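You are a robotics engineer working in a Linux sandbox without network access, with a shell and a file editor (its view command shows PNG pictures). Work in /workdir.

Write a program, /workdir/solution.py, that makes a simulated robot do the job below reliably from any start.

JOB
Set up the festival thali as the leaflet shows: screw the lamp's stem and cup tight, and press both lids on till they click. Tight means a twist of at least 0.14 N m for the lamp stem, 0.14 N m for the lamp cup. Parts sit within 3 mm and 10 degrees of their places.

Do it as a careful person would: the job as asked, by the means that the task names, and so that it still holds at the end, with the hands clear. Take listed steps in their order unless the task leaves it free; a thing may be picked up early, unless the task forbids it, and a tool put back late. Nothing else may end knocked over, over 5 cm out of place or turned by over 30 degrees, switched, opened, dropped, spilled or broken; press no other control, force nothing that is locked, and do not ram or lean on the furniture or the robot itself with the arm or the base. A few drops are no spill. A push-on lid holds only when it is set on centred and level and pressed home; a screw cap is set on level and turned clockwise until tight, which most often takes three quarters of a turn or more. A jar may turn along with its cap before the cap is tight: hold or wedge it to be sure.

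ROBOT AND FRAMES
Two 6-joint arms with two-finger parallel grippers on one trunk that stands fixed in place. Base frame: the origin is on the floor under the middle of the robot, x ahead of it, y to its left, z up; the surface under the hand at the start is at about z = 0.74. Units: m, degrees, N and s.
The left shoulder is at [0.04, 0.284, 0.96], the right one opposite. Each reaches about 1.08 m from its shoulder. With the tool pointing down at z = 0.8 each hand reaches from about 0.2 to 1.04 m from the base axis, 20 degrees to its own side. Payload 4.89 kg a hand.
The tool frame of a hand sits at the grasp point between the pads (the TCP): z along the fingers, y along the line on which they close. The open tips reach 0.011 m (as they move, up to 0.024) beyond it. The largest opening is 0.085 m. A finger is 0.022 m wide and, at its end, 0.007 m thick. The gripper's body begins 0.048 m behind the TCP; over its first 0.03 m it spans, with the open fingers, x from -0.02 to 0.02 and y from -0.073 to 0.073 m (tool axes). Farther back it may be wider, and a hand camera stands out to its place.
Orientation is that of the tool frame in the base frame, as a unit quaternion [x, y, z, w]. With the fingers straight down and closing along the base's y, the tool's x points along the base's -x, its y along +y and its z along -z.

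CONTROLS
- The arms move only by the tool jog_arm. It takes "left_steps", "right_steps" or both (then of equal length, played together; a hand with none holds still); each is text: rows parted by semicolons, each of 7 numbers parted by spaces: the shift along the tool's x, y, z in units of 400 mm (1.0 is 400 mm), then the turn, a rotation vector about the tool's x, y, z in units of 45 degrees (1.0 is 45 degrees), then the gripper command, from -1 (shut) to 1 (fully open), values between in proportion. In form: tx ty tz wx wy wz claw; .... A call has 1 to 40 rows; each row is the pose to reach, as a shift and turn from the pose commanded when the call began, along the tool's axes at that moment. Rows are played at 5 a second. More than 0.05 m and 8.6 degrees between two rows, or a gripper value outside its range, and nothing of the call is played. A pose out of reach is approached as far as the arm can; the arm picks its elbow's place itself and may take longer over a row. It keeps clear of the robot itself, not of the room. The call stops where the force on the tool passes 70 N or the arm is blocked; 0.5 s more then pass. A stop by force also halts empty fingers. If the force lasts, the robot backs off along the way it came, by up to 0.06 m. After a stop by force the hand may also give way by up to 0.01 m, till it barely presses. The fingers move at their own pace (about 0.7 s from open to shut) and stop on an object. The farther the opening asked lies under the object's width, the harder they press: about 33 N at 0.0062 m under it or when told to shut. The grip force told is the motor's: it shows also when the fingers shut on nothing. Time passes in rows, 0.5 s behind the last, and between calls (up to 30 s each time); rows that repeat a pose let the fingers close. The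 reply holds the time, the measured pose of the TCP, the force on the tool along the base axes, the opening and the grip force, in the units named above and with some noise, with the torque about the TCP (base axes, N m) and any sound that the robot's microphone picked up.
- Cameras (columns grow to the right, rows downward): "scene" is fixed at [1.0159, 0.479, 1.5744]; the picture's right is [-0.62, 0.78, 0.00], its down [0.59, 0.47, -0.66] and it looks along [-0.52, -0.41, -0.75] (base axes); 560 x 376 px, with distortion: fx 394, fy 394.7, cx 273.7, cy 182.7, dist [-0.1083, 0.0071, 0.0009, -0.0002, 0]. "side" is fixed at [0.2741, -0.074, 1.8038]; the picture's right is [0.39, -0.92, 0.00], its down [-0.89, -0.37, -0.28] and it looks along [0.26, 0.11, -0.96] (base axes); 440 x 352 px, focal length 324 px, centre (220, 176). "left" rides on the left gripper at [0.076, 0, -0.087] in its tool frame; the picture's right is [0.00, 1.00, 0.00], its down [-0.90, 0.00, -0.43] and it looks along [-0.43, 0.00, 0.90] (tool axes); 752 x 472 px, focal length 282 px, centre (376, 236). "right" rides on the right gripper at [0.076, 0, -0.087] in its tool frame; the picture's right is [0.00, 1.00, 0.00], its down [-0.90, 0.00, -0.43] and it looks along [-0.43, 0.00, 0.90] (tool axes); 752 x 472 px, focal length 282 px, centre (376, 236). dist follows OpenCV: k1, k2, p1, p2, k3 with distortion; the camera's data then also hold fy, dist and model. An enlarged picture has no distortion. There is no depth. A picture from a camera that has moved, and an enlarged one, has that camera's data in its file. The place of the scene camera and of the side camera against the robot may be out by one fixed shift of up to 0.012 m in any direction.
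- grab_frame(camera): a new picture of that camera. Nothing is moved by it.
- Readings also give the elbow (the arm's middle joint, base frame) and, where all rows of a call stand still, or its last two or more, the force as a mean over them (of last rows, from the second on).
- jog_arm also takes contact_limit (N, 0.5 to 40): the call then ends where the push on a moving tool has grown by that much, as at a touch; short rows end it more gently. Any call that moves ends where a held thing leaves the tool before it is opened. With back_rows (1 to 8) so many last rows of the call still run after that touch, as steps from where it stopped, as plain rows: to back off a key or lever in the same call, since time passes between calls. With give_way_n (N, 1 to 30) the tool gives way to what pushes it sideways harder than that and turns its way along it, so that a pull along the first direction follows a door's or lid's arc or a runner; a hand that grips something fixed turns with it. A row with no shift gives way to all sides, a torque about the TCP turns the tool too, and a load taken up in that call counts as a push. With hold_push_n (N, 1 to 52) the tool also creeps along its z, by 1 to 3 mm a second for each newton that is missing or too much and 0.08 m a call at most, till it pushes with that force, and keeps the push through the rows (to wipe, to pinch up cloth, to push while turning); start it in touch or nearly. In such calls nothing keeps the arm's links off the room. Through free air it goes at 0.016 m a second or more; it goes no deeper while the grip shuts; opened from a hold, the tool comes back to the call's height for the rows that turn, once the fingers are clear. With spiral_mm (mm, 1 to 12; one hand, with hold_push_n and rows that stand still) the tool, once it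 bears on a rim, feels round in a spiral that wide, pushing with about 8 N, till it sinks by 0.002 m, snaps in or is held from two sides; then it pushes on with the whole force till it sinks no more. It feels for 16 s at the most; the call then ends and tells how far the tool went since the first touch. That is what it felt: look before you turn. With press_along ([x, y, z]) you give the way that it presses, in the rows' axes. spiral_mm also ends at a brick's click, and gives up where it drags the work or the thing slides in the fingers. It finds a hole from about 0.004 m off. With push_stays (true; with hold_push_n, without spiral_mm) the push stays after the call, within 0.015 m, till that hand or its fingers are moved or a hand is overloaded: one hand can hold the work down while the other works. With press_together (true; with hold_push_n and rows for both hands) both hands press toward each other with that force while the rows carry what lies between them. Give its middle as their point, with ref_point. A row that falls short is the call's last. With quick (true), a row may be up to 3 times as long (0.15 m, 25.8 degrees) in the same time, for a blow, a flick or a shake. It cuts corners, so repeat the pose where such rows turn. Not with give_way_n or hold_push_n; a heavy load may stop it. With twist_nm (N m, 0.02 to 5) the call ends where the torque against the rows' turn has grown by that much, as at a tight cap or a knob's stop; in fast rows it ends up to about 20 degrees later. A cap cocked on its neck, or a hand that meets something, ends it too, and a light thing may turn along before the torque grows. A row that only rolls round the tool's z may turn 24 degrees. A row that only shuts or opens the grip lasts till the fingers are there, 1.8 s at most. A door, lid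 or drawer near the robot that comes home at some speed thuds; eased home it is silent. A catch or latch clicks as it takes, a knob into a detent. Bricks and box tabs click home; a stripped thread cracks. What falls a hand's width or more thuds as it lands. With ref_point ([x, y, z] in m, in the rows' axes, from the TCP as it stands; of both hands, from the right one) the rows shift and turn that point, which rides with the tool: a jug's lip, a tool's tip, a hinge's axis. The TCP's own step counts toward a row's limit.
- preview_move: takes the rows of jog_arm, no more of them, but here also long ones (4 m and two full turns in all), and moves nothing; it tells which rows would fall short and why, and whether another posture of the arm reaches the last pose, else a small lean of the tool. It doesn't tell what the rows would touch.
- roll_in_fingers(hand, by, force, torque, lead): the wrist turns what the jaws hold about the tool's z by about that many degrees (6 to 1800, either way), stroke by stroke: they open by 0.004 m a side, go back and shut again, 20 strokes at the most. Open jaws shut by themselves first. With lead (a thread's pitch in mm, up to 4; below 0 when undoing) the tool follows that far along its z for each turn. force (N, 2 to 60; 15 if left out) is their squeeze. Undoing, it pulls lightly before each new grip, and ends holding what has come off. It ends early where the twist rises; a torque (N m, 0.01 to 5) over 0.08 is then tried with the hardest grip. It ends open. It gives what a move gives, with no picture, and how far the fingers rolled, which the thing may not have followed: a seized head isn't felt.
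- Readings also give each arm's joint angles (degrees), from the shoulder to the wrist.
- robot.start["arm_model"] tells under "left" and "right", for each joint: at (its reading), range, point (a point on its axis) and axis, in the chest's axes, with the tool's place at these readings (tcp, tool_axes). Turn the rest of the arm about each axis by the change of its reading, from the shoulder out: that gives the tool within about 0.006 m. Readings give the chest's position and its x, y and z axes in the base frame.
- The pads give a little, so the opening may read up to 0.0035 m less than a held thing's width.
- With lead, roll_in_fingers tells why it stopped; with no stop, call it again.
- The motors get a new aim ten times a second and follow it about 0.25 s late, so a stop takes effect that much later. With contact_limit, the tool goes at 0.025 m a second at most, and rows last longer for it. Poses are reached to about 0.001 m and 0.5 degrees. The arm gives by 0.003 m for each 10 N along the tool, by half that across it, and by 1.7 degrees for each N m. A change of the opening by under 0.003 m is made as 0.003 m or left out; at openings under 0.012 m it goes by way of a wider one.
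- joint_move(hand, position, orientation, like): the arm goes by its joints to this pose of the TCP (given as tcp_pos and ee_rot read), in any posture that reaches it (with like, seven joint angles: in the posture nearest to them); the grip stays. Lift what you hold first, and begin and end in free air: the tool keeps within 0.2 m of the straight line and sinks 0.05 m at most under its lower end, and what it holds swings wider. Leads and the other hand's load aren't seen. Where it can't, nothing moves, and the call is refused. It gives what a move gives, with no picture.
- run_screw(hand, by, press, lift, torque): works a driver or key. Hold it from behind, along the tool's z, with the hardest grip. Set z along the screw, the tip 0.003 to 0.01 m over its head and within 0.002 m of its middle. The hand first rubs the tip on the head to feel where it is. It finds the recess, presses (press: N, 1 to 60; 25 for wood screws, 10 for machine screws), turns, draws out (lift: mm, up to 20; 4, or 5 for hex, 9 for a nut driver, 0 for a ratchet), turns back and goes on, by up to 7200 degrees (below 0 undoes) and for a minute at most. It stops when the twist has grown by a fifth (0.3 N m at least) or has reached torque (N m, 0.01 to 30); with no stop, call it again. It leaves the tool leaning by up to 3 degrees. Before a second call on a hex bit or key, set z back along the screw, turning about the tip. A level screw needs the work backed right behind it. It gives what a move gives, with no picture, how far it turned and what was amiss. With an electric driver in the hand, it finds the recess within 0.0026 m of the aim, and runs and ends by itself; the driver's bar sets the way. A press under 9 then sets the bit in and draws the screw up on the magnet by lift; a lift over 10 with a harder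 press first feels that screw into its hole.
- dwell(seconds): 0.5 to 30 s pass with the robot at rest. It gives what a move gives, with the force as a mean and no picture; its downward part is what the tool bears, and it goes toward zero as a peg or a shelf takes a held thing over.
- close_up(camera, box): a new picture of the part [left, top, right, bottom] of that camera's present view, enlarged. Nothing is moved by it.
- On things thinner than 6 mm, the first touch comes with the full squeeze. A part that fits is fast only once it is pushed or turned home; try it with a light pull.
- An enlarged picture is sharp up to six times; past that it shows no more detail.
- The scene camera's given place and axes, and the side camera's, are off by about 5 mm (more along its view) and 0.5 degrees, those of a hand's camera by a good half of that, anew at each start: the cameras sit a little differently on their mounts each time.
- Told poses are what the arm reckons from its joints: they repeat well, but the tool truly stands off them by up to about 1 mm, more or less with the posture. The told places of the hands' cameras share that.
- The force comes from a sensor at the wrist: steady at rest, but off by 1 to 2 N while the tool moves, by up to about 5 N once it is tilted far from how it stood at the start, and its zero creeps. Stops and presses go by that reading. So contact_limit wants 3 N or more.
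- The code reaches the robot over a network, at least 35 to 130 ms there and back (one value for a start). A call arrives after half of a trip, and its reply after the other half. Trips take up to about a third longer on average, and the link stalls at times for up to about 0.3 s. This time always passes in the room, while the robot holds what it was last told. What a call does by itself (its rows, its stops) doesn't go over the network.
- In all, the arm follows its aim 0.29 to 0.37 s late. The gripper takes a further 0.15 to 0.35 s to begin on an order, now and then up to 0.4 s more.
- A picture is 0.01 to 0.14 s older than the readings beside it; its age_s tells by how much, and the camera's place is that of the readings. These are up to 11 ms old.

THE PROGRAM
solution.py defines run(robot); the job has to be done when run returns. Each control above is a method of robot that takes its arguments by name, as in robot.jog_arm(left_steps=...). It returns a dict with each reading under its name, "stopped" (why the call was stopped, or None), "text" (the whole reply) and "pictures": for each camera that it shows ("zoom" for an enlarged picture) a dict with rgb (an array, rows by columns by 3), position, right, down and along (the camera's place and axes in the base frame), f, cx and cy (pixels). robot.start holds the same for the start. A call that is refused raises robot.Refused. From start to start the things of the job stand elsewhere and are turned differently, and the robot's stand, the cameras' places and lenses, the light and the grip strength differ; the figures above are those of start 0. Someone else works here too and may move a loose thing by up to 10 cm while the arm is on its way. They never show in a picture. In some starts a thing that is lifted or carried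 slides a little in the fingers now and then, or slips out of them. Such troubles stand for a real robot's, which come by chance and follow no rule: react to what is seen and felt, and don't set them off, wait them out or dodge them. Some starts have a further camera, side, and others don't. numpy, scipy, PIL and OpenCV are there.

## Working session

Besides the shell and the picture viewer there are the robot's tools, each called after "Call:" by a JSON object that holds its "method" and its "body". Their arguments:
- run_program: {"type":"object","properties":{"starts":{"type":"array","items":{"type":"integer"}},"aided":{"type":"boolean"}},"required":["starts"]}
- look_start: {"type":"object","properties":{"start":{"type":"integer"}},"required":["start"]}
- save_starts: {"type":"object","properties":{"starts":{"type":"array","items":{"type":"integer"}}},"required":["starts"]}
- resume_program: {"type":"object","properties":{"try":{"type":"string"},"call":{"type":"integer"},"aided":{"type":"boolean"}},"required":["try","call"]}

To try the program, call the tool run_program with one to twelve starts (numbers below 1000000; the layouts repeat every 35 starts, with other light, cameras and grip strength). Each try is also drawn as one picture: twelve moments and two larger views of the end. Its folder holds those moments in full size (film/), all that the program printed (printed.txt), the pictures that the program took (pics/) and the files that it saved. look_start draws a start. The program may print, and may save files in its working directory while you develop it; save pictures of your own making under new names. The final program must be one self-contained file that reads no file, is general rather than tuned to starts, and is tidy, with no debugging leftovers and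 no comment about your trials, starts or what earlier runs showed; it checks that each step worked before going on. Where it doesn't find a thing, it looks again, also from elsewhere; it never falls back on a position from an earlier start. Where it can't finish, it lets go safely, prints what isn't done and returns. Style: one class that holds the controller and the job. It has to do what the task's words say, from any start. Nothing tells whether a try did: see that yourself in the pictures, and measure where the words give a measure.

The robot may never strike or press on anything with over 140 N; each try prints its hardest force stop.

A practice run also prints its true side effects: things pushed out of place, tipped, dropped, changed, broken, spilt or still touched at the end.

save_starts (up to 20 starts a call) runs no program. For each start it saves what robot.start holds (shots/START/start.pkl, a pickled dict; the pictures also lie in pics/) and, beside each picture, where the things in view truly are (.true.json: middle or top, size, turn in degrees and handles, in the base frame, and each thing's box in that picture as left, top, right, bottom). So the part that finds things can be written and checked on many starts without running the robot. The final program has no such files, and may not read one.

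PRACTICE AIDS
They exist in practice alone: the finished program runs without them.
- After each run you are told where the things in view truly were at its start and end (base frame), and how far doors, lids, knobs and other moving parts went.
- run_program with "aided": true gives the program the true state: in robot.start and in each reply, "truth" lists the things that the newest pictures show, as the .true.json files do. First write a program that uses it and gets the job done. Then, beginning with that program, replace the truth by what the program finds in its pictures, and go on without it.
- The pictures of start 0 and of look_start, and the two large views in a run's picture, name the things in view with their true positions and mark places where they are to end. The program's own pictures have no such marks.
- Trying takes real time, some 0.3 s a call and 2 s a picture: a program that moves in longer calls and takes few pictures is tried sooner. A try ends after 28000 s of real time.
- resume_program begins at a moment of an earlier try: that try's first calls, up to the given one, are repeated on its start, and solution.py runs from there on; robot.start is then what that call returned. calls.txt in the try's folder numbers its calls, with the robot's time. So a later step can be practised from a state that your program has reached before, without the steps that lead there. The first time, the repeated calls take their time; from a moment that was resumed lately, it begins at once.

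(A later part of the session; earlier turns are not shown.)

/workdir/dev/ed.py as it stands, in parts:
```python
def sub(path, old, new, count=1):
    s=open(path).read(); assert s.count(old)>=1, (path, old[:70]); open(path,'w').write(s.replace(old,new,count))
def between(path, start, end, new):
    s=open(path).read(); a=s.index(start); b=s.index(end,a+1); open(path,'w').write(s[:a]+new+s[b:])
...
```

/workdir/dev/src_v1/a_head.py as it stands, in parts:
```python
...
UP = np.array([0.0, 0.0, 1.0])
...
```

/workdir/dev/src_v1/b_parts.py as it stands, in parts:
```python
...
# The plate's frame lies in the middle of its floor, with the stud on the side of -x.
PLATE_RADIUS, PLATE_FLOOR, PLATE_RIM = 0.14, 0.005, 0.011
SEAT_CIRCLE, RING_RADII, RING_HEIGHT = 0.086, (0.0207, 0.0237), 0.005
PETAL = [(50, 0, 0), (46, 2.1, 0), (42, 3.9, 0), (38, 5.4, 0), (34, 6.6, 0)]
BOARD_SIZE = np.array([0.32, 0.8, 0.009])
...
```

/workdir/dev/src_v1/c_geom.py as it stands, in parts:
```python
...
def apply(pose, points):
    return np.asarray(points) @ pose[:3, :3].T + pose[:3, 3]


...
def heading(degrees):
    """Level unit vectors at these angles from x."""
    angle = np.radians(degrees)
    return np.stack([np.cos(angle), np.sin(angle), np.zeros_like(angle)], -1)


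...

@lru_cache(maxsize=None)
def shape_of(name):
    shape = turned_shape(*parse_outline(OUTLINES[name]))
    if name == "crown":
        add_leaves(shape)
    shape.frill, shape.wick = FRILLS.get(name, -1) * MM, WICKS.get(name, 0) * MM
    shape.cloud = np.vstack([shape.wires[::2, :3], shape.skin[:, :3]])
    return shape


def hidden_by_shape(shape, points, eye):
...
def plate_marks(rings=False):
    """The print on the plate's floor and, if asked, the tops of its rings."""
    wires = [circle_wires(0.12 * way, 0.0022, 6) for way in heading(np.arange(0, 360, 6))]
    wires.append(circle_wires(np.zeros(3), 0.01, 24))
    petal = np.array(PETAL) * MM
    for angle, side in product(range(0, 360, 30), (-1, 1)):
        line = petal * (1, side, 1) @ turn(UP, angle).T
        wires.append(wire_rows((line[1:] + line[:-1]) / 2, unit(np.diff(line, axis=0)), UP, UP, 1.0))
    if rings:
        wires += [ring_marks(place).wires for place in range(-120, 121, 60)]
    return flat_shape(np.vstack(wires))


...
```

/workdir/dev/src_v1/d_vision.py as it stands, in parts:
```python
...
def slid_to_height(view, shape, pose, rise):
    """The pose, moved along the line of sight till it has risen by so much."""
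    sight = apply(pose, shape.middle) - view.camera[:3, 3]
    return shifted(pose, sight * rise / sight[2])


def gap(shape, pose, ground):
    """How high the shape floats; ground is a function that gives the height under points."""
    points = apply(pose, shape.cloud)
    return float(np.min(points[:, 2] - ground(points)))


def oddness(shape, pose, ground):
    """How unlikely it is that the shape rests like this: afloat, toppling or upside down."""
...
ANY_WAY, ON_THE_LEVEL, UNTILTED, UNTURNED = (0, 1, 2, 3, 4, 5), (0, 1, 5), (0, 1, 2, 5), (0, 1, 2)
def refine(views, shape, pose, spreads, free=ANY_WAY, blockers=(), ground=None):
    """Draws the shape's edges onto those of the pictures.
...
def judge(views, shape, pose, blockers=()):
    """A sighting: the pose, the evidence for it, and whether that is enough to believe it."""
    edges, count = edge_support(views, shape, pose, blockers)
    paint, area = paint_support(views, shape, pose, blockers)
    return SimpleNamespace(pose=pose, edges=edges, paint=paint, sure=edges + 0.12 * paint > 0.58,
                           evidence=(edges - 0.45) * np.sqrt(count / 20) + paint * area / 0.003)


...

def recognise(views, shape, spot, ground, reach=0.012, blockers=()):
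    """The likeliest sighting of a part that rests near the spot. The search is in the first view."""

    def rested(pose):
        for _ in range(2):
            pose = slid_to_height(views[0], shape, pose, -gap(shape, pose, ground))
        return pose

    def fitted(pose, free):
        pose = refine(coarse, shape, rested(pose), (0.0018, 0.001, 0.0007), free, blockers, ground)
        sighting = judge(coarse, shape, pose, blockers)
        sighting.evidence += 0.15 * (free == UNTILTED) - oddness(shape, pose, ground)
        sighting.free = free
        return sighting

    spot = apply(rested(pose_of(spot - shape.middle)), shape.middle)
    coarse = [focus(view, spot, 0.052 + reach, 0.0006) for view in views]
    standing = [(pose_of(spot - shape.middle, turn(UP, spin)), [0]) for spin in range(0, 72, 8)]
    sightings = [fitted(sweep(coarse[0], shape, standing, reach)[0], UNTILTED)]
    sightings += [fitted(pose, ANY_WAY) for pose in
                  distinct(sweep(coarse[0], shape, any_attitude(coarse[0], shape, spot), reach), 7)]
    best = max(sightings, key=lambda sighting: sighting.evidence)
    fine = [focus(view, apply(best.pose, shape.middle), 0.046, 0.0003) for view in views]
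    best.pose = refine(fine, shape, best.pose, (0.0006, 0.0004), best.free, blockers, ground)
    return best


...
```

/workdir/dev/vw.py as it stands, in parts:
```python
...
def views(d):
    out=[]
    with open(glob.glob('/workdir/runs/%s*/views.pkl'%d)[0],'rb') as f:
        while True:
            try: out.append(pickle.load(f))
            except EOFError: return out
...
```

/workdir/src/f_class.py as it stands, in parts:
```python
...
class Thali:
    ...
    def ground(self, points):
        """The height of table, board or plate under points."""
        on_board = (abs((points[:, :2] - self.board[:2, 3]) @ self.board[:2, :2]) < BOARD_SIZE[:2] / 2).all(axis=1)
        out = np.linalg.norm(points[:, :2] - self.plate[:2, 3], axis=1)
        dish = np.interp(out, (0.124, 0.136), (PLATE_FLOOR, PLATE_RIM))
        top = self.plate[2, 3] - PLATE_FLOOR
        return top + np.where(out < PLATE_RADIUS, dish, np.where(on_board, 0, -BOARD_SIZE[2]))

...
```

```bash
cd /workdir && cat dev/hooks.py dev/drops.py dev/ed.py dev/build.py dev/vw.py /tmp/nw.py
```

```text
# ===================== DEV HOOKS =====================
import time as _time, pickle as _pickle, traceback as _tb, builtins as _bi
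np.set_printoptions(precision=1,suppress=True,linewidth=200)
TN={'stem':'lamp stem','cup':'lamp cup','bowl':'sweet bowl','rice pot':'rice pot','powder pot':'powder pot','laddoo':'laddoo sweet','rice lid':'rice pot lid','powder lid':'powder pot lid','bell':'hand bell','urn':'copper urn','tea light':'tea light','crown':'leaf crown','coconut':'model coconut'}
D=SimpleNamespace(truth={},n=0,views=0,T=None,f=None,t0=0,maxcalls=1500,maxprints=8,prints=0)
class Abort(BaseException): pass
def log(*a):
    if D.f is None: D.f=open('log.txt','w')
    _bi.print('%4d %4.0f %4.0f'%(D.n,D.T.readings['clock'] if D.T else 0,_time.process_time()-D.t0),*a,file=D.f,flush=True)
def print(*a):
    log('PRINT',*a); _bi.print('[%d]'%D.n,*a); D.prints+=1
    if D.prints>D.maxprints: raise Abort('too many troubles')
class Spy:
    def __init__(s,r): s.r=r; s.start=r.start; s.Refused=r.Refused
    def __getattr__(s,k):
        f=getattr(s.r,k)
        def g(**kw):
            if D.n>D.maxcalls: raise Abort('too many calls')
            D.n+=1; o=f(**kw)
            for t in o.get('truth') or []: D.truth[t['name']]=t
            if k=='jog_arm':
                h=D.T.hand; opt={a:b for a,b in kw.items() if 'steps' not in a}; tail=o['text'].split('chest axes')[1].split('\n',1)[1:]
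                if opt or o['stopped'] or tail: log('    jog',opt,np.array(o[h+'_tcp_pos'])*1e3,'F',o[h+'_wrist_force'],'w',o[h+'_gripper_width'],o[h+'_finger_force'],'|',(o['stopped'] or '')[:90],'|',tail[0][:200].replace('\n',' / ') if tail else '')
            return o
        return g
def _err(n,pose):
    t=D.truth.get(TN[n]); m=apply(pose,shape_of(n).middle)
    return '%s tilt %.0f'%(m*1e3,tilt_of(pose))+(' err %s true tilt %d'%((m-t['centre'])*1e3,t['tilt']) if t else '')
def _wrapf(name,show):
    f=globals()[name]
    def g(*a,**k):
        r=f(*a,**k); show(r,a,k); return r
    globals()[name]=g
def _nm(sh): return [n for n in JOB if shape_of(n) is sh][0]
def _sight(tag):
    def show(r,a,k):
        n=_nm(a[1]); log('   ',tag,n,'v%d'%D.views,'e%.2f p%.2f ev%.2f'%(r.edges,r.paint,r.evidence),'sure' if r.sure else 'UNSURE',len(r.free),_err(n,r.pose))
    return show
_wrapf('recognise',_sight('rec')); _wrapf('follow',_sight('fol'))
_wrapf('fit_plate',lambda r,a,k:log('    plate',r[0][:3,3]*1e3,'yaw %.2f tilt %.2f s%.2f'%(bearing(r[0][:3,0]),tilt_of(r[0]),r[1])))
_wrapf('solve_mount',lambda r,a,k:log('    mount',r[0][:3,3]*1e3,Rotation.from_matrix(r[0][:3,:3]).as_rotvec(degrees=True).round(2).tolist(),r[1][:3,3]*1e3,'%.5f'%r[2],D.truth.get('thali plate',{}).get('centre')))
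_wrapf('fit_outline',lambda r,a,k:log('    outline',r[0][:3,3]*1e3,'%.1f s%.2f'%(bearing(r[0][:3,0]),r[1]),[(D.truth[n]['centre'],D.truth[n]['yaw']) for n in('green project board','thali leaflet') if n in D.truth]))
def _wrapm(name,after=None,quiet=False):
    f=getattr(Thali,name)
    def g(s,*a,**k):
        if not quiet: log(name,s.hand,*[x for x in a if isinstance(x,(str,tuple))])
        r=f(s,*a,**k)
        if after: after(s,r,a)
        return r
    g.__name__=name; setattr(Thali,name,g)
for _n in 'install survey inspect confirm audit set_aside put_down_here seat press screw let_go_safely search_plate find_plate calibrate'.split(): _wrapm(_n)
def _look(s,v,a):
    D.views+=1
    d=dict(vars(v)); d['rgb']=cv2.imencode('.jpg',np.uint8(v.rgb)[...,::-1],[1,97,cv2.IMWRITE_JPEG_SAMPLING_FACTOR,cv2.IMWRITE_JPEG_SAMPLING_FACTOR_444])[1]; d['inside']=None
    d.update(truth=dict(D.truth),call=D.n,hand=s.hand,plate=s.plate,board=s.board,easel=s.easel,loose=dict(s.loose),seated=dict(s.seated),load=s.load and (s.load.name,s.load.pose))
    with open('views.pkl','ab') as f: _pickle.dump(d,f)
_wrapm('look',_look,True)
_wrapm('plan_grip',lambda s,r,a:log('  grip',None if r is None else 'lean %.0f slope %.2f w %.1f open %.0f twist %.0f phi %.0f rest %s'%(angle_between(r[1][:3,2],-UP),r[1][2,1],r[0].width*1e3,r[3]*1e3,posture(s.arm,r[1]).twist,angle_between(r[0].tool[:3,2],-UP),None if r[0].rest is None else round(angle_between(r[0].rest[:,2],UP)))),True)
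_wrapm('close',lambda s,r,a:log('  closed',s.read('gripper_width'),s.read('finger_force'),'for %.1f'%(a[1]*1e3)),True)
_wrapm('sight_load',lambda s,r,a:log('  held',s.load.pose[:3,3]*1e3,'lean %.1f bias %.1f'%(angle_between(s.load.pose[:3,2],-UP),s.load.bias*1e3)),True)
_wrapm('lower',lambda s,r,a:log('  lowered',(s.tool()-a[0])[:3,3]*1e3,r),True)
_wrapm('torque',lambda s,r,a:log('  torque %.3f twist %.0f'%(r,s.twist())),True)
_wrapm('confirm',lambda s,r,a:log('  SEATED',a[0],(inverse(s.home(a[0]))@s.plate@s.seated[a[0]])[:3,3]*1e3,'tilt %.1f'%tilt_of(s.seated[a[0]])),True)
def _dump(s,r=None,a=None):
    with open('states.pkl','ab') as f: _pickle.dump((D.n,{k:v for k,v in vars(s).items() if k not in('robot','readings','troubles')}),f)
for _n in 'confirm prepare take_upright inspect locate'.split(): _wrapm(_n,_dump,True)
def run(robot):
    D.t0=_time.process_time(); spy=Spy(robot)
    if 'RESUME' in globals():
        real=spy.start; spy.start=_pickle.load(open('/workdir/shots/0/start.pkl','rb')); D.T=Thali(spy); D.T.readings=real
        with open('/workdir/runs/%s/states.pkl'%RESUME[0],'rb') as f:
            while True:
                try: n,s=_pickle.load(f)
                except EOFError: break
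                if n<=RESUME[1]: vars(D.T).update(s)
        D.n=RESUME[1]
    else: D.T=Thali(spy)
    try: main(D.T)
    except Abort as e: log('ABORT',e); _bi.print('ABORT',e)
    except Exception: log(_tb.format_exc()); raise
    log('END')
def main(T): T.run()
D.maxprints=45; D.maxcalls=2600; D.dropped=set(); D.inseat=False; D.rng=None
_seat=Thali.seat
def _seat2(s):
    D.inseat=True
    try: return _seat(s)
    finally: D.inseat=False
Thali.seat=_seat2
_jog=Thali.jog
def _jog2(s,rows,**o):
    if D.rng is None: D.rng=np.random.default_rng(int(abs(s.robot.start['right_tcp_pos'][0])*1e4+s.robot.start['pictures']['scene']['f']*10))
    r=_jog(s,rows,**o)
    if s.load and D.inseat and o.get('contact_limit',0)>=5 and s.load.name not in D.dropped:
        p=(s.tool()@s.load.pose)[:3,3]
        if length((p-s.plate[:3,3])[:2])<0.135 and D.rng.random()<0.5:
            D.dropped.add(s.load.name); log('INJECT',s.load.name,(p-s.plate[:3,3])*1e3)
            claw=2*min(1,(s.load.width+0.004)/FULL_OPENING)-1
            s.robot.jog_arm(**{s.hand+'_steps':'; '.join(['0 0 0 0 0 0 %f'%claw]*3)})
            _jog(s,[np.zeros(6)]*3)
    return r
Thali.jog=_jog2

def sub(path, old, new, count=1):
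    s=open(path).read(); assert s.count(old)>=1, (path, old[:70]); open(path,'w').write(s.replace(old,new,count))
def between(path, start, end, new):
    s=open(path).read(); a=s.index(start); b=s.index(end,a+1); open(path,'w').write(s[:a]+new+s[b:])
A,B,C,V,P,F=['/workdir/src/'+n+'.py' for n in 'a_head b_parts c_geom d_vision e_plan f_class'.split()]
H='/workdir/dev/hooks.py'
import sys,glob
s=''.join(open(f).read() for f in sorted(glob.glob('/workdir/src/[a-z]_*.py')))
if sys.argv[1]!='final':
    s+=open('/workdir/dev/hooks.py').read()
    for f in sys.argv[2:]: s+='\n'+open(f).read()
compile(s,'solution.py','exec'); open('/workdir/solution.py','w').write(s); print(len(s.splitlines()),'lines')
from vis import *
def views(d):
    out=[]
    with open(glob.glob('/workdir/runs/%s*/views.pkl'%d)[0],'rb') as f:
        while True:
            try: out.append(pickle.load(f))
            except EOFError: return out
def mk(d):
    v=SimpleNamespace(**d); v.rgb=np.float32(cv2.imdecode(d['rgb'],1)[...,::-1]); v.inside=np.pad(np.ones_like(v.rgb[6:,6:,0]),3); return v
if __name__=='__main__':
    V=views(sys.argv[1]); ks=[int(k) for k in sys.argv[4:]]
    mont([np.uint8(mk(V[k-1]).rgb) for k in ks],'/tmp/m.png',int(sys.argv[2]),int(sys.argv[3]),['v%d'%k for k in ks])
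import sys,pickle,numpy as np,glob
from types import SimpleNamespace
np.set_printoptions(precision=3,suppress=True,linewidth=200)
src=''.join(open(f).read() for f in sorted(glob.glob('/workdir/src/[a-z]_*.py')))
exec(src)
def state(run,call):
    T=Thali(SimpleNamespace(start=pickle.load(open('/workdir/shots/0/start.pkl','rb')),Refused=KeyError))
    with open('/workdir/runs/%s/states.pkl'%run,'rb') as f:
        while True:
            try: n,s=pickle.load(f)
            except EOFError: break
            if n<=call: vars(T).update(s)
    V=[]
    with open('/workdir/runs/%s/views.pkl'%run,'rb') as f:
        while True:
            try: v=pickle.load(f)
            except EOFError: break
            if v['call']<=call: V.append(v)
    T.tool=lambda: V[-1]['tool']; T.read=lambda n: 0.085
    return T
if __name__=='__main__':
    T=state('030_start122',305)
    grip,tool,opening=T.plan_grip('rice pot',mounting_grips('rice pot'))
    print(tool,opening); relief=T.relief(0.008)
    for back in np.arange(0.02,0.1,0.01):
        before=shifted(tool,-back*tool[:3,2]); o=overlap(T.arm,relief,before,hand_points(opening)); print(back,o,posture(T.arm,before).easy)
        if o<0: break
    start=T.tool(); print(start, posture(T.arm,start).twist)
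    poses=[start,*way_between(T.arm,start,before,0.015)]
    print(np.array([*heights_needed(T.arm,T.relief(0.018),poses,hand_points(0.085,opening))]))
    print([posture(T.arm,p).easy for p in poses]); print(T.easel)
```

```bash
cd /workdir && cp -r src dev/src_v2 && cat > /tmp/e1.py <<'EOF'
import sys; sys.path.insert(0,'/workdir/dev')
from ed import *
sub(B,"PLATE_RADIUS, PLATE_FLOOR, PLATE_RIM = 0.14, 0.005, 0.011\nSEAT_CIRCLE, RING_RADII, RING_HEIGHT = 0.086, (0.0207, 0.0237), 0.005\n",
"PLATE_RADIUS, PLATE_FLOOR, PLATE_RIM = 0.14, 0.005, 0.016\nSEAT_CIRCLE, RING_RADII, RING_HEIGHT, STUD_HEIGHT = 0.086, (0.0207, 0.0237), 0.005, 0.008\nRINGS = range(-120, 121, 60)\n")
sub(C,"for place in range(-120, 121, 60)]","for place in RINGS]")
sub(C,'''@lru_cache(maxsize=None)
def board_outline''','''@lru_cache(maxsize=None)
def plate_cloud():
    """The tops of the plate's rings and of its stud."""
    tops = [(place, radius, RING_HEIGHT) for place, radius in product(RINGS, RING_RADII)] + [(180, 0.003, STUD_HEIGHT)]
    return np.vstack([SEAT_CIRCLE * heading(place) + radius * heading(np.arange(0, 360, 4)) + height * UP
                      for place, radius, height in tops])


@lru_cache(maxsize=None)
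def board_outline''')
between(V,'def recognise(','    spot = apply(rested','''def ranged(views, shape, pose, free, blockers):
    """The pose, fitted to the first view and slid along its line of sight till the last view agrees."""
    pose = refine(views[:1], shape, pose, (0.0018, 0.001), free, blockers)
    poses = [slid_to_height(views[0], shape, pose, rise) for rise in np.linspace(-0.016, 0.016, 17)]
    return max(poses, key=lambda slid: judge(views[-1:], shape, slid, blockers).evidence)


def recognise(views, shape, spot, ground, reach=0.012, blockers=()):
    """The likeliest sighting of a part near the spot. The search is in the first view. The part rests
    on the ground if that is given, and else may be perched on anything."""

    def rested(pose):
        for _ in range(2 if ground else 0):
            pose = slid_to_height(views[0], shape, pose, -gap(shape, pose, ground))
        return pose

    def fitted(pose, free):
        pose = rested(pose) if ground else ranged(coarse, shape, pose, free, blockers)
        pose = refine(coarse, shape, pose, (0.0018, 0.001, 0.0007), free, blockers, ground)
        sighting = judge(coarse, shape, pose, blockers)
        sighting.evidence += 0.15 * (free == UNTILTED) - (oddness(shape, pose, ground) if ground else 0.2)
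        sighting.free = free
        return sighting

''')
sub(F,"np.interp(out, (0.124, 0.136)","np.interp(out, (0.128, 0.137)")
EOF
python3 /tmp/e1.py; cat dev/vis.py dev/conf.py dev/crop.py lg; ls runs | tail -30; for s in 36 42 50 56 63 67; do echo == $s; grep -n "INJECT\|PRINT" runs/035_start$s/log.txt | cut -c1-130; done
```

```text
import sys,glob
sys.path.insert(0,'/workdir/dev')
for _f in sorted(glob.glob('/workdir/src/[a-f]_*.py')): exec(compile(open(_f).read(),_f,'exec'))
from data import *
from mont import mont
TN={'stem':'lamp stem','cup':'lamp cup','bowl':'sweet bowl','rice pot':'rice pot','powder pot':'powder pot','laddoo':'laddoo sweet','rice lid':'rice pot lid','powder lid':'powder pot lid','bell':'hand bell','urn':'copper urn','tea light':'tea light','crown':'leaf crown','coconut':'model coconut'}
_a=np.radians(25.45)
MOUNT=pose_of([.0768,0,-.0861],np.array([[0,1,0],[-np.cos(_a),0,-np.sin(_a)],[-np.sin(_a),0,np.cos(_a)]]).T)
def mkview(p,corr=np.eye(4),opening=.085,ref=None):
    R=Rotation.from_matrix(np.stack([p['right'],p['down'],p['along']],1)).as_matrix()
    cam=pose_of(p['position'],R)
    return SimpleNamespace(rgb=p['rgb'].astype(np.float32),f=p['f'],centre=np.array([p['cx']-.5,p['cy']-.5]),camera=cam@corr,tool=cam@inverse(MOUNT),opening=opening,board_colour=ref,inside=np.pad(np.ones((466,746),np.float32),3))
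def overlay(view,shape,pose,blockers=(),zoom=1,spread=.0004):
    im=np.clip(view.rgb,0,255).astype(np.uint8); im=cv2.resize(im,None,fx=zoom,fy=zoom,interpolation=cv2.INTER_CUBIC)
    e=model_edges(view,shape,pose,blockers)
    if len(e[0])==0: return im
    px,ac=pixels_and_normals(view,pose,e[0],e[1]); off,tr=match_edges(view,px,ac,spread/view.grain)
    for u,t in zip(px,tr): cv2.circle(im,tuple(np.round(((u+.5)*zoom-.5)*16).astype(int)),14,(0,255,255) if t>.4 else (255,0,255),-1,cv2.LINE_AA,4)
    return im
from vw import *
import re,os
from multiprocessing import Pool
np.set_printoptions(precision=1,suppress=True)
NAME=sys.argv[1]
def job(d):
    L=open(d+'/log.txt').read().splitlines(); ks=[]
    for i,l in enumerate(L):
        if re.search('confirm \w+ '+NAME+'$',l):
            for m in L[i+1:i+5]:
                g=re.search(r'fol %s v(\d+)'%NAME,m)
                if g: ks.append(int(g[1])); break
    V=views(os.path.basename(d)); out=[]
    for k in ks:
        v=V[k-1]; vs=[mk(v),mk(V[k-2])]; X=Thali.__new__(Thali); X.plate=V[min(k,len(V)-1)]['plate']; X.board=v['board']; X.loose=v['loose']; X.seated=v['seated']
        s=X.sight_at_home(vs,NAME); miss=inverse(X.home(NAME))@s.pose
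        out.append('%s v%d e%.2f p%.2f %s %s tilt %.1f true %s %s'%(os.path.basename(d),k,s.edges,s.paint,s.sure,miss[:3,3]*1e3,tilt_of(miss),v['truth'].get(TN[NAME],{}).get('tilt'),'' if X.is_home(NAME,s.pose) else 'NOT HOME'))
    return out
if __name__=='__main__':
    with Pool(2) as p:
        for o in p.map(job,sorted(sum([glob.glob('/workdir/runs/%s*'%a) for a in sys.argv[2:]],[]))):
            for l in o: print(l)
from vw import *
import os
# crop.py RUN:view:part ... -> crops round the part's true place
ims=[];lab=[];cache={}
for a in sys.argv[2:]:
    r,k,n=a.replace('@',' ').split(':'); V=cache.setdefault(r,None) or views(r); cache[r]=V
    d=V[int(k)-1]; v=mk(d); t=d['truth'][TN[n]]
    f=focus(v,np.array(t['centre']),float(os.environ.get('R',.06)),float(os.environ.get('R',.06))/120); ims.append(np.uint8(np.clip(f.rgb,0,255))); lab.append(a)
mont(ims,'/tmp/m.png',int(sys.argv[1]),None,lab)
028_start60
028_start61
028_start64
028_start65
028_start68
028_start91
029_start105
029_start107
029_start108
029_start111
029_start114
029_start115
029_start117
029_start118
029_start122
029_start129
029_start133
029_start139
030_start122
030_start139
031_start139
032_start139
033_start139
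034_start139
035_start36
035_start42
035_start50
035_start56
035_start63
035_start67
== 36
180: 116  207   59 INJECT stem [-92.9  12.6  23.6]
181: 119  212   59 PRINT stem: it slipped out of the fingers
292: 162  296  121 PRINT stem: the fingers met something
302: 176  322  123 PRINT stem: the fingers met something
312: 189  347  124 PRINT stem: the fingers met something
340: 207  377  132 PRINT stem: the fingers met something
602: 379  696  207 PRINT cup: it is not where it was
781: 430  789  271 PRINT cup: it is not where it was
819: 447  812  283 PRINT cup: it is not where it was
859: 464  835  295 PRINT cup: it is not where it was
1266: 611 1100  446 PRINT cup: it is not where it was
1695: 765 1376  609 PRINT cup: it is not where it was
1958: 925 1702  696 INJECT bowl [ 43.  -73.8  18.6]
1959: 928 1707  696 PRINT bowl: it slipped out of the fingers
2024:1001 1816  710 INJECT rice pot [ 69.6 113.   23.5]
2025:1004 1822  710 PRINT rice pot: it slipped out of the fingers
2082:1072 1956  720 INJECT powder pot [ 26.  -90.   44.8]
2083:1075 1962  720 PRINT powder pot: it slipped out of the fingers
2095:1085 1980  723 PRINT powder pot: it is not where it was
2277:1215 2245  780 INJECT laddoo [ 43.2 -74.   44.1]
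2278:1218 2249  780 PRINT laddoo: it slipped out of the fingers
2293:1241 2290  783 PRINT laddoo: the jaws do not feel it
2302:1262 2329  784 PRINT laddoo: the jaws do not feel it
2311:1284 2370  785 PRINT laddoo: the jaws do not feel it
2321:1304 2403  788 PRINT laddoo: the jaws do not feel it
2331:1324 2439  789 PRINT laddoo: the jaws do not feel it
2340:1343 2472  791 PRINT laddoo: the jaws do not feel it
2387:1407 2582  797 INJECT rice lid [-43.6 -74.   47.3]
2388:1410 2587  797 PRINT rice lid: it slipped out of the fingers
2399:1418 2600  801 PRINT rice pot: it is not seen at its place
2668:1548 2799  932 PRINT rice pot: it is not found
2961:1689 3024 1076 PRINT rice pot: it is not found
3245:1826 3259 1216 PRINT rice pot: it is not found
3519:1978 3502 1350 PRINT rice pot: it is not found
3810:2118 3739 1488 PRINT rice pot: it is not found
4104:2271 3989 1628 PRINT rice pot: it is not found
4106:2271 3989 1628 PRINT Giving up: 8 attempts failed
4107:2272 4000 1629 PRINT Not done: rice pot, rice lid, powder lid, bell, urn, tea light, crown, coconut.
== 42
137:  84  152   48 PRINT stem: it slipped out of the fingers
222: 218  423   58 INJECT cup [-97.1  24.1  82.2]
223: 221  428   58 PRINT cup: it slipped out of the fingers
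262: 260  496   66 PRINT cup: it is not where it was
335: 369  724   73 INJECT bowl [ 42.3 -74.8  19.3]
336: 372  729   73 PRINT bowl: it slipped out of the fingers
379: 430  838   80 INJECT rice pot [ -4.7 130.9  23.3]
381: 433  844   80 PRINT rice pot: it slipped out of the fingers
497: 478  938  129 PRINT rice pot: the plate is not where it was
553: 549 1083  136 INJECT powder pot [  12.9 -117.7   44.1]
554: 552 1089  136 PRINT powder pot: it slipped out of the fingers
725: 665 1329  192 INJECT laddoo [ 40.3 -75.6  38.1]
726: 668 1335  192 PRINT laddoo: it slipped out of the fingers
742: 690 1378  195 PRINT laddoo: the jaws do not feel it
751: 709 1417  197 PRINT laddoo: the jaws do not feel it
760: 731 1461  198 PRINT laddoo: the jaws do not feel it
769: 747 1497  199 PRINT laddoo: the fingers met something
778: 764 1533  201 PRINT laddoo: the fingers met something
787: 780 1562  202 PRINT laddoo: the fingers met something
796: 795 1590  204 PRINT laddoo: the fingers met something
798: 797 1593  204 PRINT Giving up: 8 attempts failed
799: 798 1597  204 PRINT Not done: laddoo, rice lid, powder lid, bell, urn, tea light, crown, coconut.
== 50
235: 192  374   67 INJECT cup [-108.9   47.5   73.8]
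236: 195  379   67 PRINT cup: it slipped out of the fingers
304: 307  589   74 INJECT bowl [19.6  8.5 17.9]
305: 310  594   74 PRINT bowl: it slipped out of the fingers
377: 408  772   85 INJECT powder pot [ 35.  -53.1  46.1]
378: 411  778   85 PRINT powder pot: it slipped out of the fingers
679: 691 1307  159 INJECT bell [-71.1 -95.2  73.6]
680: 694 1312  159 PRINT bell: it slipped out of the fingers
702: 721 1356  167 PRINT bell: it has moved
765: 810 1538  178 INJECT urn [ 97.9 -41.5  35.4]
766: 813 1543  178 PRINT urn: it slipped out of the fingers
818: 877 1672  188 INJECT tea light [-85.6  -0.3  85.2]
819: 880 1677  188 PRINT tea light: it slipped out of the fingers
918: 958 1831  218 INJECT crown [94.  25.6 79.3]
919: 961 1836  218 PRINT crown: it slipped out of the fingers
989: 994 1924  303 PRINT crown: the fingers met something
999:1008 1951  306 PRINT crown: the fingers met something
1009:1021 1980  310 PRINT crown: the fingers met something
1059:1059 2059  377 PRINT crown: the fingers met something
1119:1096 2135  462 PRINT crown: the fingers met something
1129:1110 2161  465 PRINT crown: the fingers met something
1139:1124 2186  468 PRINT crown: the fingers met something
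1141:1126 2189  468 PRINT Giving up: 8 attempts failed
1142:1127 2194  468 PRINT Not done: crown, coconut.
== 56
200: 117  216   68 INJECT stem [-98.3  26.5  20.5]
201: 120  222   68 PRINT stem: it slipped out of the fingers
267: 227  434   76 INJECT cup [-103.9   36.6   82.9]
268: 230  439   76 PRINT cup: it slipped out of the fingers
366: 378  738   86 INJECT rice pot [50.7 89.5 20.7]
367: 381  744   86 PRINT rice pot: it slipped out of the fingers
511: 465  919  138 INJECT powder pot [ 32.  -85.4  45.5]
512: 468  924  138 PRINT powder pot: it slipped out of the fingers
522: 476  937  141 PRINT bowl: it is not seen at its place
675: 583 1103  206 PRINT bowl: it is not found
848: 685 1271  283 PRINT bowl: it is not found
1034: 807 1495  378 PRINT bowl: it is not found
1234: 935 1720  472 PRINT bowl: it is not found
1430:1060 1933  556 PRINT bowl: it is not found
1631:1184 2146  645 PRINT bowl: it is not found
1633:1184 2146  645 PRINT Giving up: 8 attempts failed
1634:1185 2159  645 PRINT Not done: bowl, powder pot, laddoo, rice lid, powder lid, bell, urn, tea light, crown, coconut.
== 63
198: 117  208   61 INJECT stem [-85.4   0.5  23.5]
199: 120  213   61 PRINT stem: it slipped out of the fingers
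270: 239  431   70 INJECT cup [-102.7   36.1   81.9]
271: 242  436   70 PRINT cup: it slipped out of the fingers
357: 371  670   80 INJECT bowl [87.6 36.2 20.2]
358: 374  675   80 PRINT bowl: it slipped out of the fingers
401: 431  770   87 INJECT rice pot [37.5 96.  20.6]
402: 434  777   87 PRINT rice pot: it slipped out of the fingers
456: 502  914   94 INJECT powder pot [-49.6  87.7  21.2]
457: 505  919   94 PRINT powder pot: it slipped out of the fingers
743: 654 1140  211 PRINT powder pot: it is not found
1014: 781 1336  325 PRINT powder pot: it is not found
1291: 919 1539  455 PRINT powder pot: it is not found
1446:1003 1685  514 INJECT laddoo [  23.6 -113.9   44.6]
1447:1006 1690  514 PRINT laddoo: it slipped out of the fingers
1462:1028 1733  517 PRINT laddoo: the jaws do not feel it
1497:1072 1806  521 PRINT laddoo: it does not go in
1556:1150 1946  528 INJECT rice lid [ -45.3 -118.1   54.1]
1557:1153 1952  528 PRINT rice lid: it slipped out of the fingers
1705:1341 2313  550 INJECT tea light [-85.1   0.2  84.9]
1706:1344 2318  550 PRINT tea light: it slipped out of the fingers
1720:1352 2331  554 PRINT cup: it is not seen at its place
1734:1360 2347  557 PRINT stem: it is not seen at its place
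1958:1473 2532  688 PRINT stem: it is not found
2185:1602 2754  843 PRINT stem: it is not found
2411:1726 2972 1001 PRINT stem: it is not found
2639:1855 3188 1159 PRINT stem: it is not found
2861:1976 3392 1311 PRINT stem: it is not found
2863:1976 3392 1311 PRINT Giving up: 8 attempts failed
2864:1977 3396 1311 PRINT Not done: stem, cup, tea light, crown, coconut.
== 67
171: 114  218   54 INJECT stem [-92.4  12.9  23.2]
172: 117  224   54 PRINT stem: it slipped out of the fingers
252: 247  475   64 INJECT cup [-116.8   61.6   65.1]
253: 250  480   64 PRINT cup: it slipped out of the fingers
316: 350  674   71 INJECT bowl [-13.7  73.1  14.6]
318: 353  679   71 PRINT bowl: it slipped out of the fingers
364: 415  798   78 INJECT rice pot [-43.  -74.4  19. ]
365: 418  805   78 PRINT rice pot: it slipped out of the fingers
523: 505  982  136 INJECT powder pot [-65.4 112.8  21.3]
578: 575 1123  143 INJECT rice lid [-42.6 -74.5  46.8]
579: 578 1129  143 PRINT rice lid: it slipped out of the fingers
590: 586 1143  146 PRINT rice pot: it is not home
871: 696 1347  269 PRINT rice pot: it is not found
1143: 813 1562  403 PRINT rice pot: it is not found
1424: 944 1810  533 PRINT rice pot: it is not found
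1693:1071 2046  652 PRINT rice pot: it is not found
1964:1196 2291  772 PRINT rice pot: it is not found
2236:1333 2551  900 PRINT rice pot: it is not found
2238:1333 2551  900 PRINT Giving up: 8 attempts failed
2239:1334 2558  900 PRINT Not done: rice pot, rice lid, powder lid, bell, urn, tea light, crown, coconut.cat: lg: No such file or directory
```

```bash
cd /workdir && sed -n 2277,2296p runs/035_start36/log.txt | cut -c1-170; echo; sed -n 725,745p runs/035_start42/log.txt | cut -c1-170; echo; sed -n 1446,1464p runs/035_start63/log.txt | cut -c1-170; echo;  sed -n 2340,2365p runs/035_start36/log.txt | cut -c1-170
```

```text
1215 2245  780 INJECT laddoo [ 43.2 -74.   44.1]
1218 2249  780 PRINT laddoo: it slipped out of the fingers
1218 2249  780 let_go_safely right
1218 2249  780 audit right
1222 2256  781     plate [537.3 -28.2 754.3] yaw 0.44 tilt 0.00 s0.83
1222 2256  781     fol powder pot v597 e0.67 p0.99 ev0.98 sure 6 [493.3  46.  770.4] tilt 3 err [-0.7 -1.   0.4] true tilt 0
1222 2256  781     fol rice pot v597 e0.70 p1.21 ev1.23 sure 3 [ 494.6 -102.6  770.2] tilt 0 err [-0.4  0.4  0.2] true tilt 0
1222 2256  781     fol bowl v597 e0.73 p-0.66 ev0.44 sure 6 [ 581.3 -102.1  765.5] tilt 1 err [0.3 0.9 0.5] true tilt 0
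1222 2256  781     fol cup v597 e0.63 p1.14 ev1.18 sure 3 [451.7 -29.  815.7] tilt 0 err [-0.3 -0.  -0.3] true tilt 0
1222 2256  781 install right laddoo
1222 2256  781 survey right right
1224 2261  782 inspect right laddoo
1228 2268  782     rec laddoo v600 e0.78 p1.29 ev0.86 sure 6 [ 581.1 -101.2  777. ] tilt 42 err [ 0.1  0.8 -0. ] true tilt 0
1228 2268  783   grip lean 42 slope 0.00 w 35.4 open 53 twist 86 phi 0 rest None
1234 2280  783     fol laddoo v601 e0.85 p1.35 ev0.97 sure 3 [ 580.9 -101.1  777.4] tilt 42 err [-0.1  0.9  0.4] true tilt 0
1235 2280  783     jog {'contact_limit': 5} [ 581.6 -114.8  791.8] F [-1.0, 0.3, -0.5] w 0.0543 0.9 |  | 
1241 2290  783 PRINT laddoo: the jaws do not feel it
1241 2290  783 let_go_safely right
1243 2293  783 install right laddoo
1243 2293  783 survey right right

 665 1329  192 INJECT laddoo [ 40.3 -75.6  38.1]
 668 1335  192 PRINT laddoo: it slipped out of the fingers
 668 1335  192 let_go_safely right
 668 1335  192 audit right
 672 1342  193     plate [628.7  22.3 753.1] yaw -2.01 tilt 0.00 s0.75
 672 1342  193     fol powder pot v195 e0.58 p0.95 ev0.79 sure 3 [588.   98.4 769.2] tilt 0 err [ 0.  -0.6 -0.8] true tilt 0
 672 1342  193     fol rice pot v195 e0.67 p1.29 ev1.18 sure 3 [582.9 -50.  769.3] tilt 0 err [ 0.9 -0.  -0.7] true tilt 0
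 672 1342  193     fol bowl v195 e0.72 p-0.55 ev0.45 sure 3 [670. -53. 764.] tilt 1 err [ 1. -0. -1.] true tilt 0
 672 1342  193     fol cup v195 e0.65 p1.31 ev1.24 sure 6 [542.9  25.4 814.6] tilt 1 err [-0.1 -0.6 -1.4] true tilt 0
 672 1342  193 install right laddoo
 672 1342  193 survey right right
 674 1347  194 inspect right laddoo
 678 1355  194     rec laddoo v198 e0.77 p1.44 ev0.87 sure 4 [669.1 -53.  774.9] tilt 0 err [ 0.1 -0.  -2.1] true tilt 0
 678 1355  195   grip lean 0 slope 0.00 w 35.4 open 53 twist 5 phi 0 rest None
 683 1362  195     fol laddoo v199 e0.78 p1.59 ev0.94 sure 3 [668.9 -53.1 775.5] tilt 0 err [-0.1 -0.1 -1.5] true tilt 0
 684 1362  195     jog {'contact_limit': 5} [668.6 -53.2 796.4] F [-1.1, -0.2, 2.8] w 0.054 0.5 |  | 
 688 1368  195     jog {} [669.1 -49.9 796.4] F [-0.9, 0.6, 2.1] w 0.0416 4.5 | stopped in row 2 (right hand): the held thing left the tool; the commanded pose is now the
 690 1378  195 PRINT laddoo: the jaws do not feel it
 690 1378  195 let_go_safely right
 692 1381  195 install right laddoo
 692 1381  195 survey right right

1003 1685  514 INJECT laddoo [  23.6 -113.9   44.6]
1006 1690  514 PRINT laddoo: it slipped out of the fingers
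1006 1690  514 let_go_safely right
1006 1690  514 audit right
1010 1696  515     plate [585.1  70.3 754.7] yaw -0.04 tilt 0.00 s0.78
1010 1696  515     fol powder pot v464 e0.54 p0.96 ev0.68 sure 3 [541.6 144.5 771.6] tilt 0 err [ 0.6 -0.5  1.6] true tilt 0
1010 1696  515     fol rice pot v464 e0.66 p1.22 ev1.12 sure 3 [542.2  -4.2 771.4] tilt 0 err [ 0.2 -0.2  1.4] true tilt 0
1010 1696  515     fol bowl v464 e0.65 p1.57 ev1.77 sure 3 [628.4  -3.5 766.1] tilt 0 err [0.4 0.5 1.1] true tilt 0
1010 1696  516     fol cup v464 e0.66 p1.31 ev1.32 sure 3 [499.7  70.4 816.9] tilt 2 err [0.7 0.4 0.9] true tilt 0
1010 1696  516 install right laddoo
1010 1696  516 survey right right
1012 1701  516 inspect right laddoo
1016 1708  517     rec laddoo v467 e0.80 p1.41 ev1.04 sure 4 [602.1 -40.8 773.1] tilt 0 err [0.1 0.2 1.1] true tilt 0
1016 1708  517   grip lean 0 slope 0.00 w 35.4 open 53 twist 53 phi 0 rest None
1021 1717  517     fol laddoo v468 e0.73 p1.61 ev0.86 sure 3 [602.7 -41.1 770.7] tilt 0 err [ 0.7 -0.1 -1.3] true tilt 0
1022 1717  517     jog {'contact_limit': 5} [602.  -40.  793.3] F [0.3, -0.3, -0.2] w 0.054 0.1 |  | 
1028 1733  517 PRINT laddoo: the jaws do not feel it
1028 1733  517 let_go_safely right
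1030 1736  517 install right laddoo

1343 2472  791 PRINT laddoo: the jaws do not feel it
1343 2472  791 let_go_safely right
1345 2475  791 install right laddoo
1345 2475  791 survey right right
1347 2479  791 inspect right laddoo
1351 2486  792     rec laddoo v624 e0.76 p1.43 ev0.88 sure 4 [ 580.4 -101.3  776.1] tilt 0 err [ 0.4  0.7 -0.9] true tilt 0
1351 2486  792   grip lean 0 slope 0.00 w 35.4 open 53 twist -86 phi 0 rest None
1356 2492  792     fol laddoo v625 e0.73 p1.54 ev0.86 sure 3 [ 579.5 -100.2  776.1] tilt 0 err [-0.5  1.8 -0.9] true tilt 0
1357 2492  792     jog {'contact_limit': 5} [ 580.2 -101.3  796.7] F [0.7, 0.7, 0.5] w 0.0532 0.4 |  | 
1361 2497  792     jog {} [ 581.8 -100.8  799.2] F [-0.6, 0.4, 0.0] w 0.038 0.4 | stopped in row 2 (right hand): the held thing left the tool; the commanded pose is now t
1364 2505  792   closed 0.0345 2.5 for 35.4
1365 2505  792     fol laddoo v626 e0.62 p1.63 ev0.69 sure 3 [ 582.5 -101.9  777.2] tilt 0 err [-0.5  0.1  0.2] true tilt 0
1365 2505  792   held [ 0.3 -0.  41.7] lean 0.6 bias 1.5
1366 2505  793     plate [536.1 -29.3 754.4] yaw -0.06 tilt 0.00 s0.88
1366 2505  793 seat right
1367 2505  793     jog {'contact_limit': 5.100401853479873} [ 581.3 -101.2  840.2] F [-0.5, 0.6, -1.0] w 0.0345 2.7 |  | 
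1368 2509  793     jog {'contact_limit': 5.100401853479873} [ 581.1 -101.6  841.2] F [-0.4, 0.1, -0.5] w 0.0345 2.8 |  | 
1369 2511  793     jog {'contact_limit': 5.100401853479873} [ 580.6 -102.2  840.9] F [-0.4, 0.5, -0.9] w 0.0345 3.4 |  | 
1370 2513  793     jog {'contact_limit': 5.100401853479873} [ 579.  -103.3  841.2] F [-0.3, 1.2, -1.1] w 0.0345 2.6 |  | 
1371 2514  793     jog {'contact_limit': 5.100401853479873} [ 578.9 -103.2  833.8] F [-0.2, 0.5, -0.6] w 0.0345 2.8 |  | 
1372 2516  793     fol laddoo v628 e0.78 p1.60 ev0.88 sure 3 [ 577.5 -103.3  810.9] tilt 0 err [-0.5 -0.3 -0.1] true tilt 0
1372 2516  793   held [ 0.3 -0.1 42.1] lean 0.6 bias 1.5
1373 2516  794     plate [535.7 -29.  754.3] yaw -0.01 tilt 0.00 s0.90
1377 2520  794     jog {'contact_limit': 3} [ 579.  -102.9  808.6] F [-0.5, 0.6, -0.8] w 0.0345 2.8 |  | 
1378 2525  794     jog {'contact_limit': 3} [ 579.2 -103.   806.3] F [-0.3, 0.7, -0.7] w 0.0345 2.3 |  | 
1378 2526  794   lowered [ 0.2 -0.   0.1] True
```

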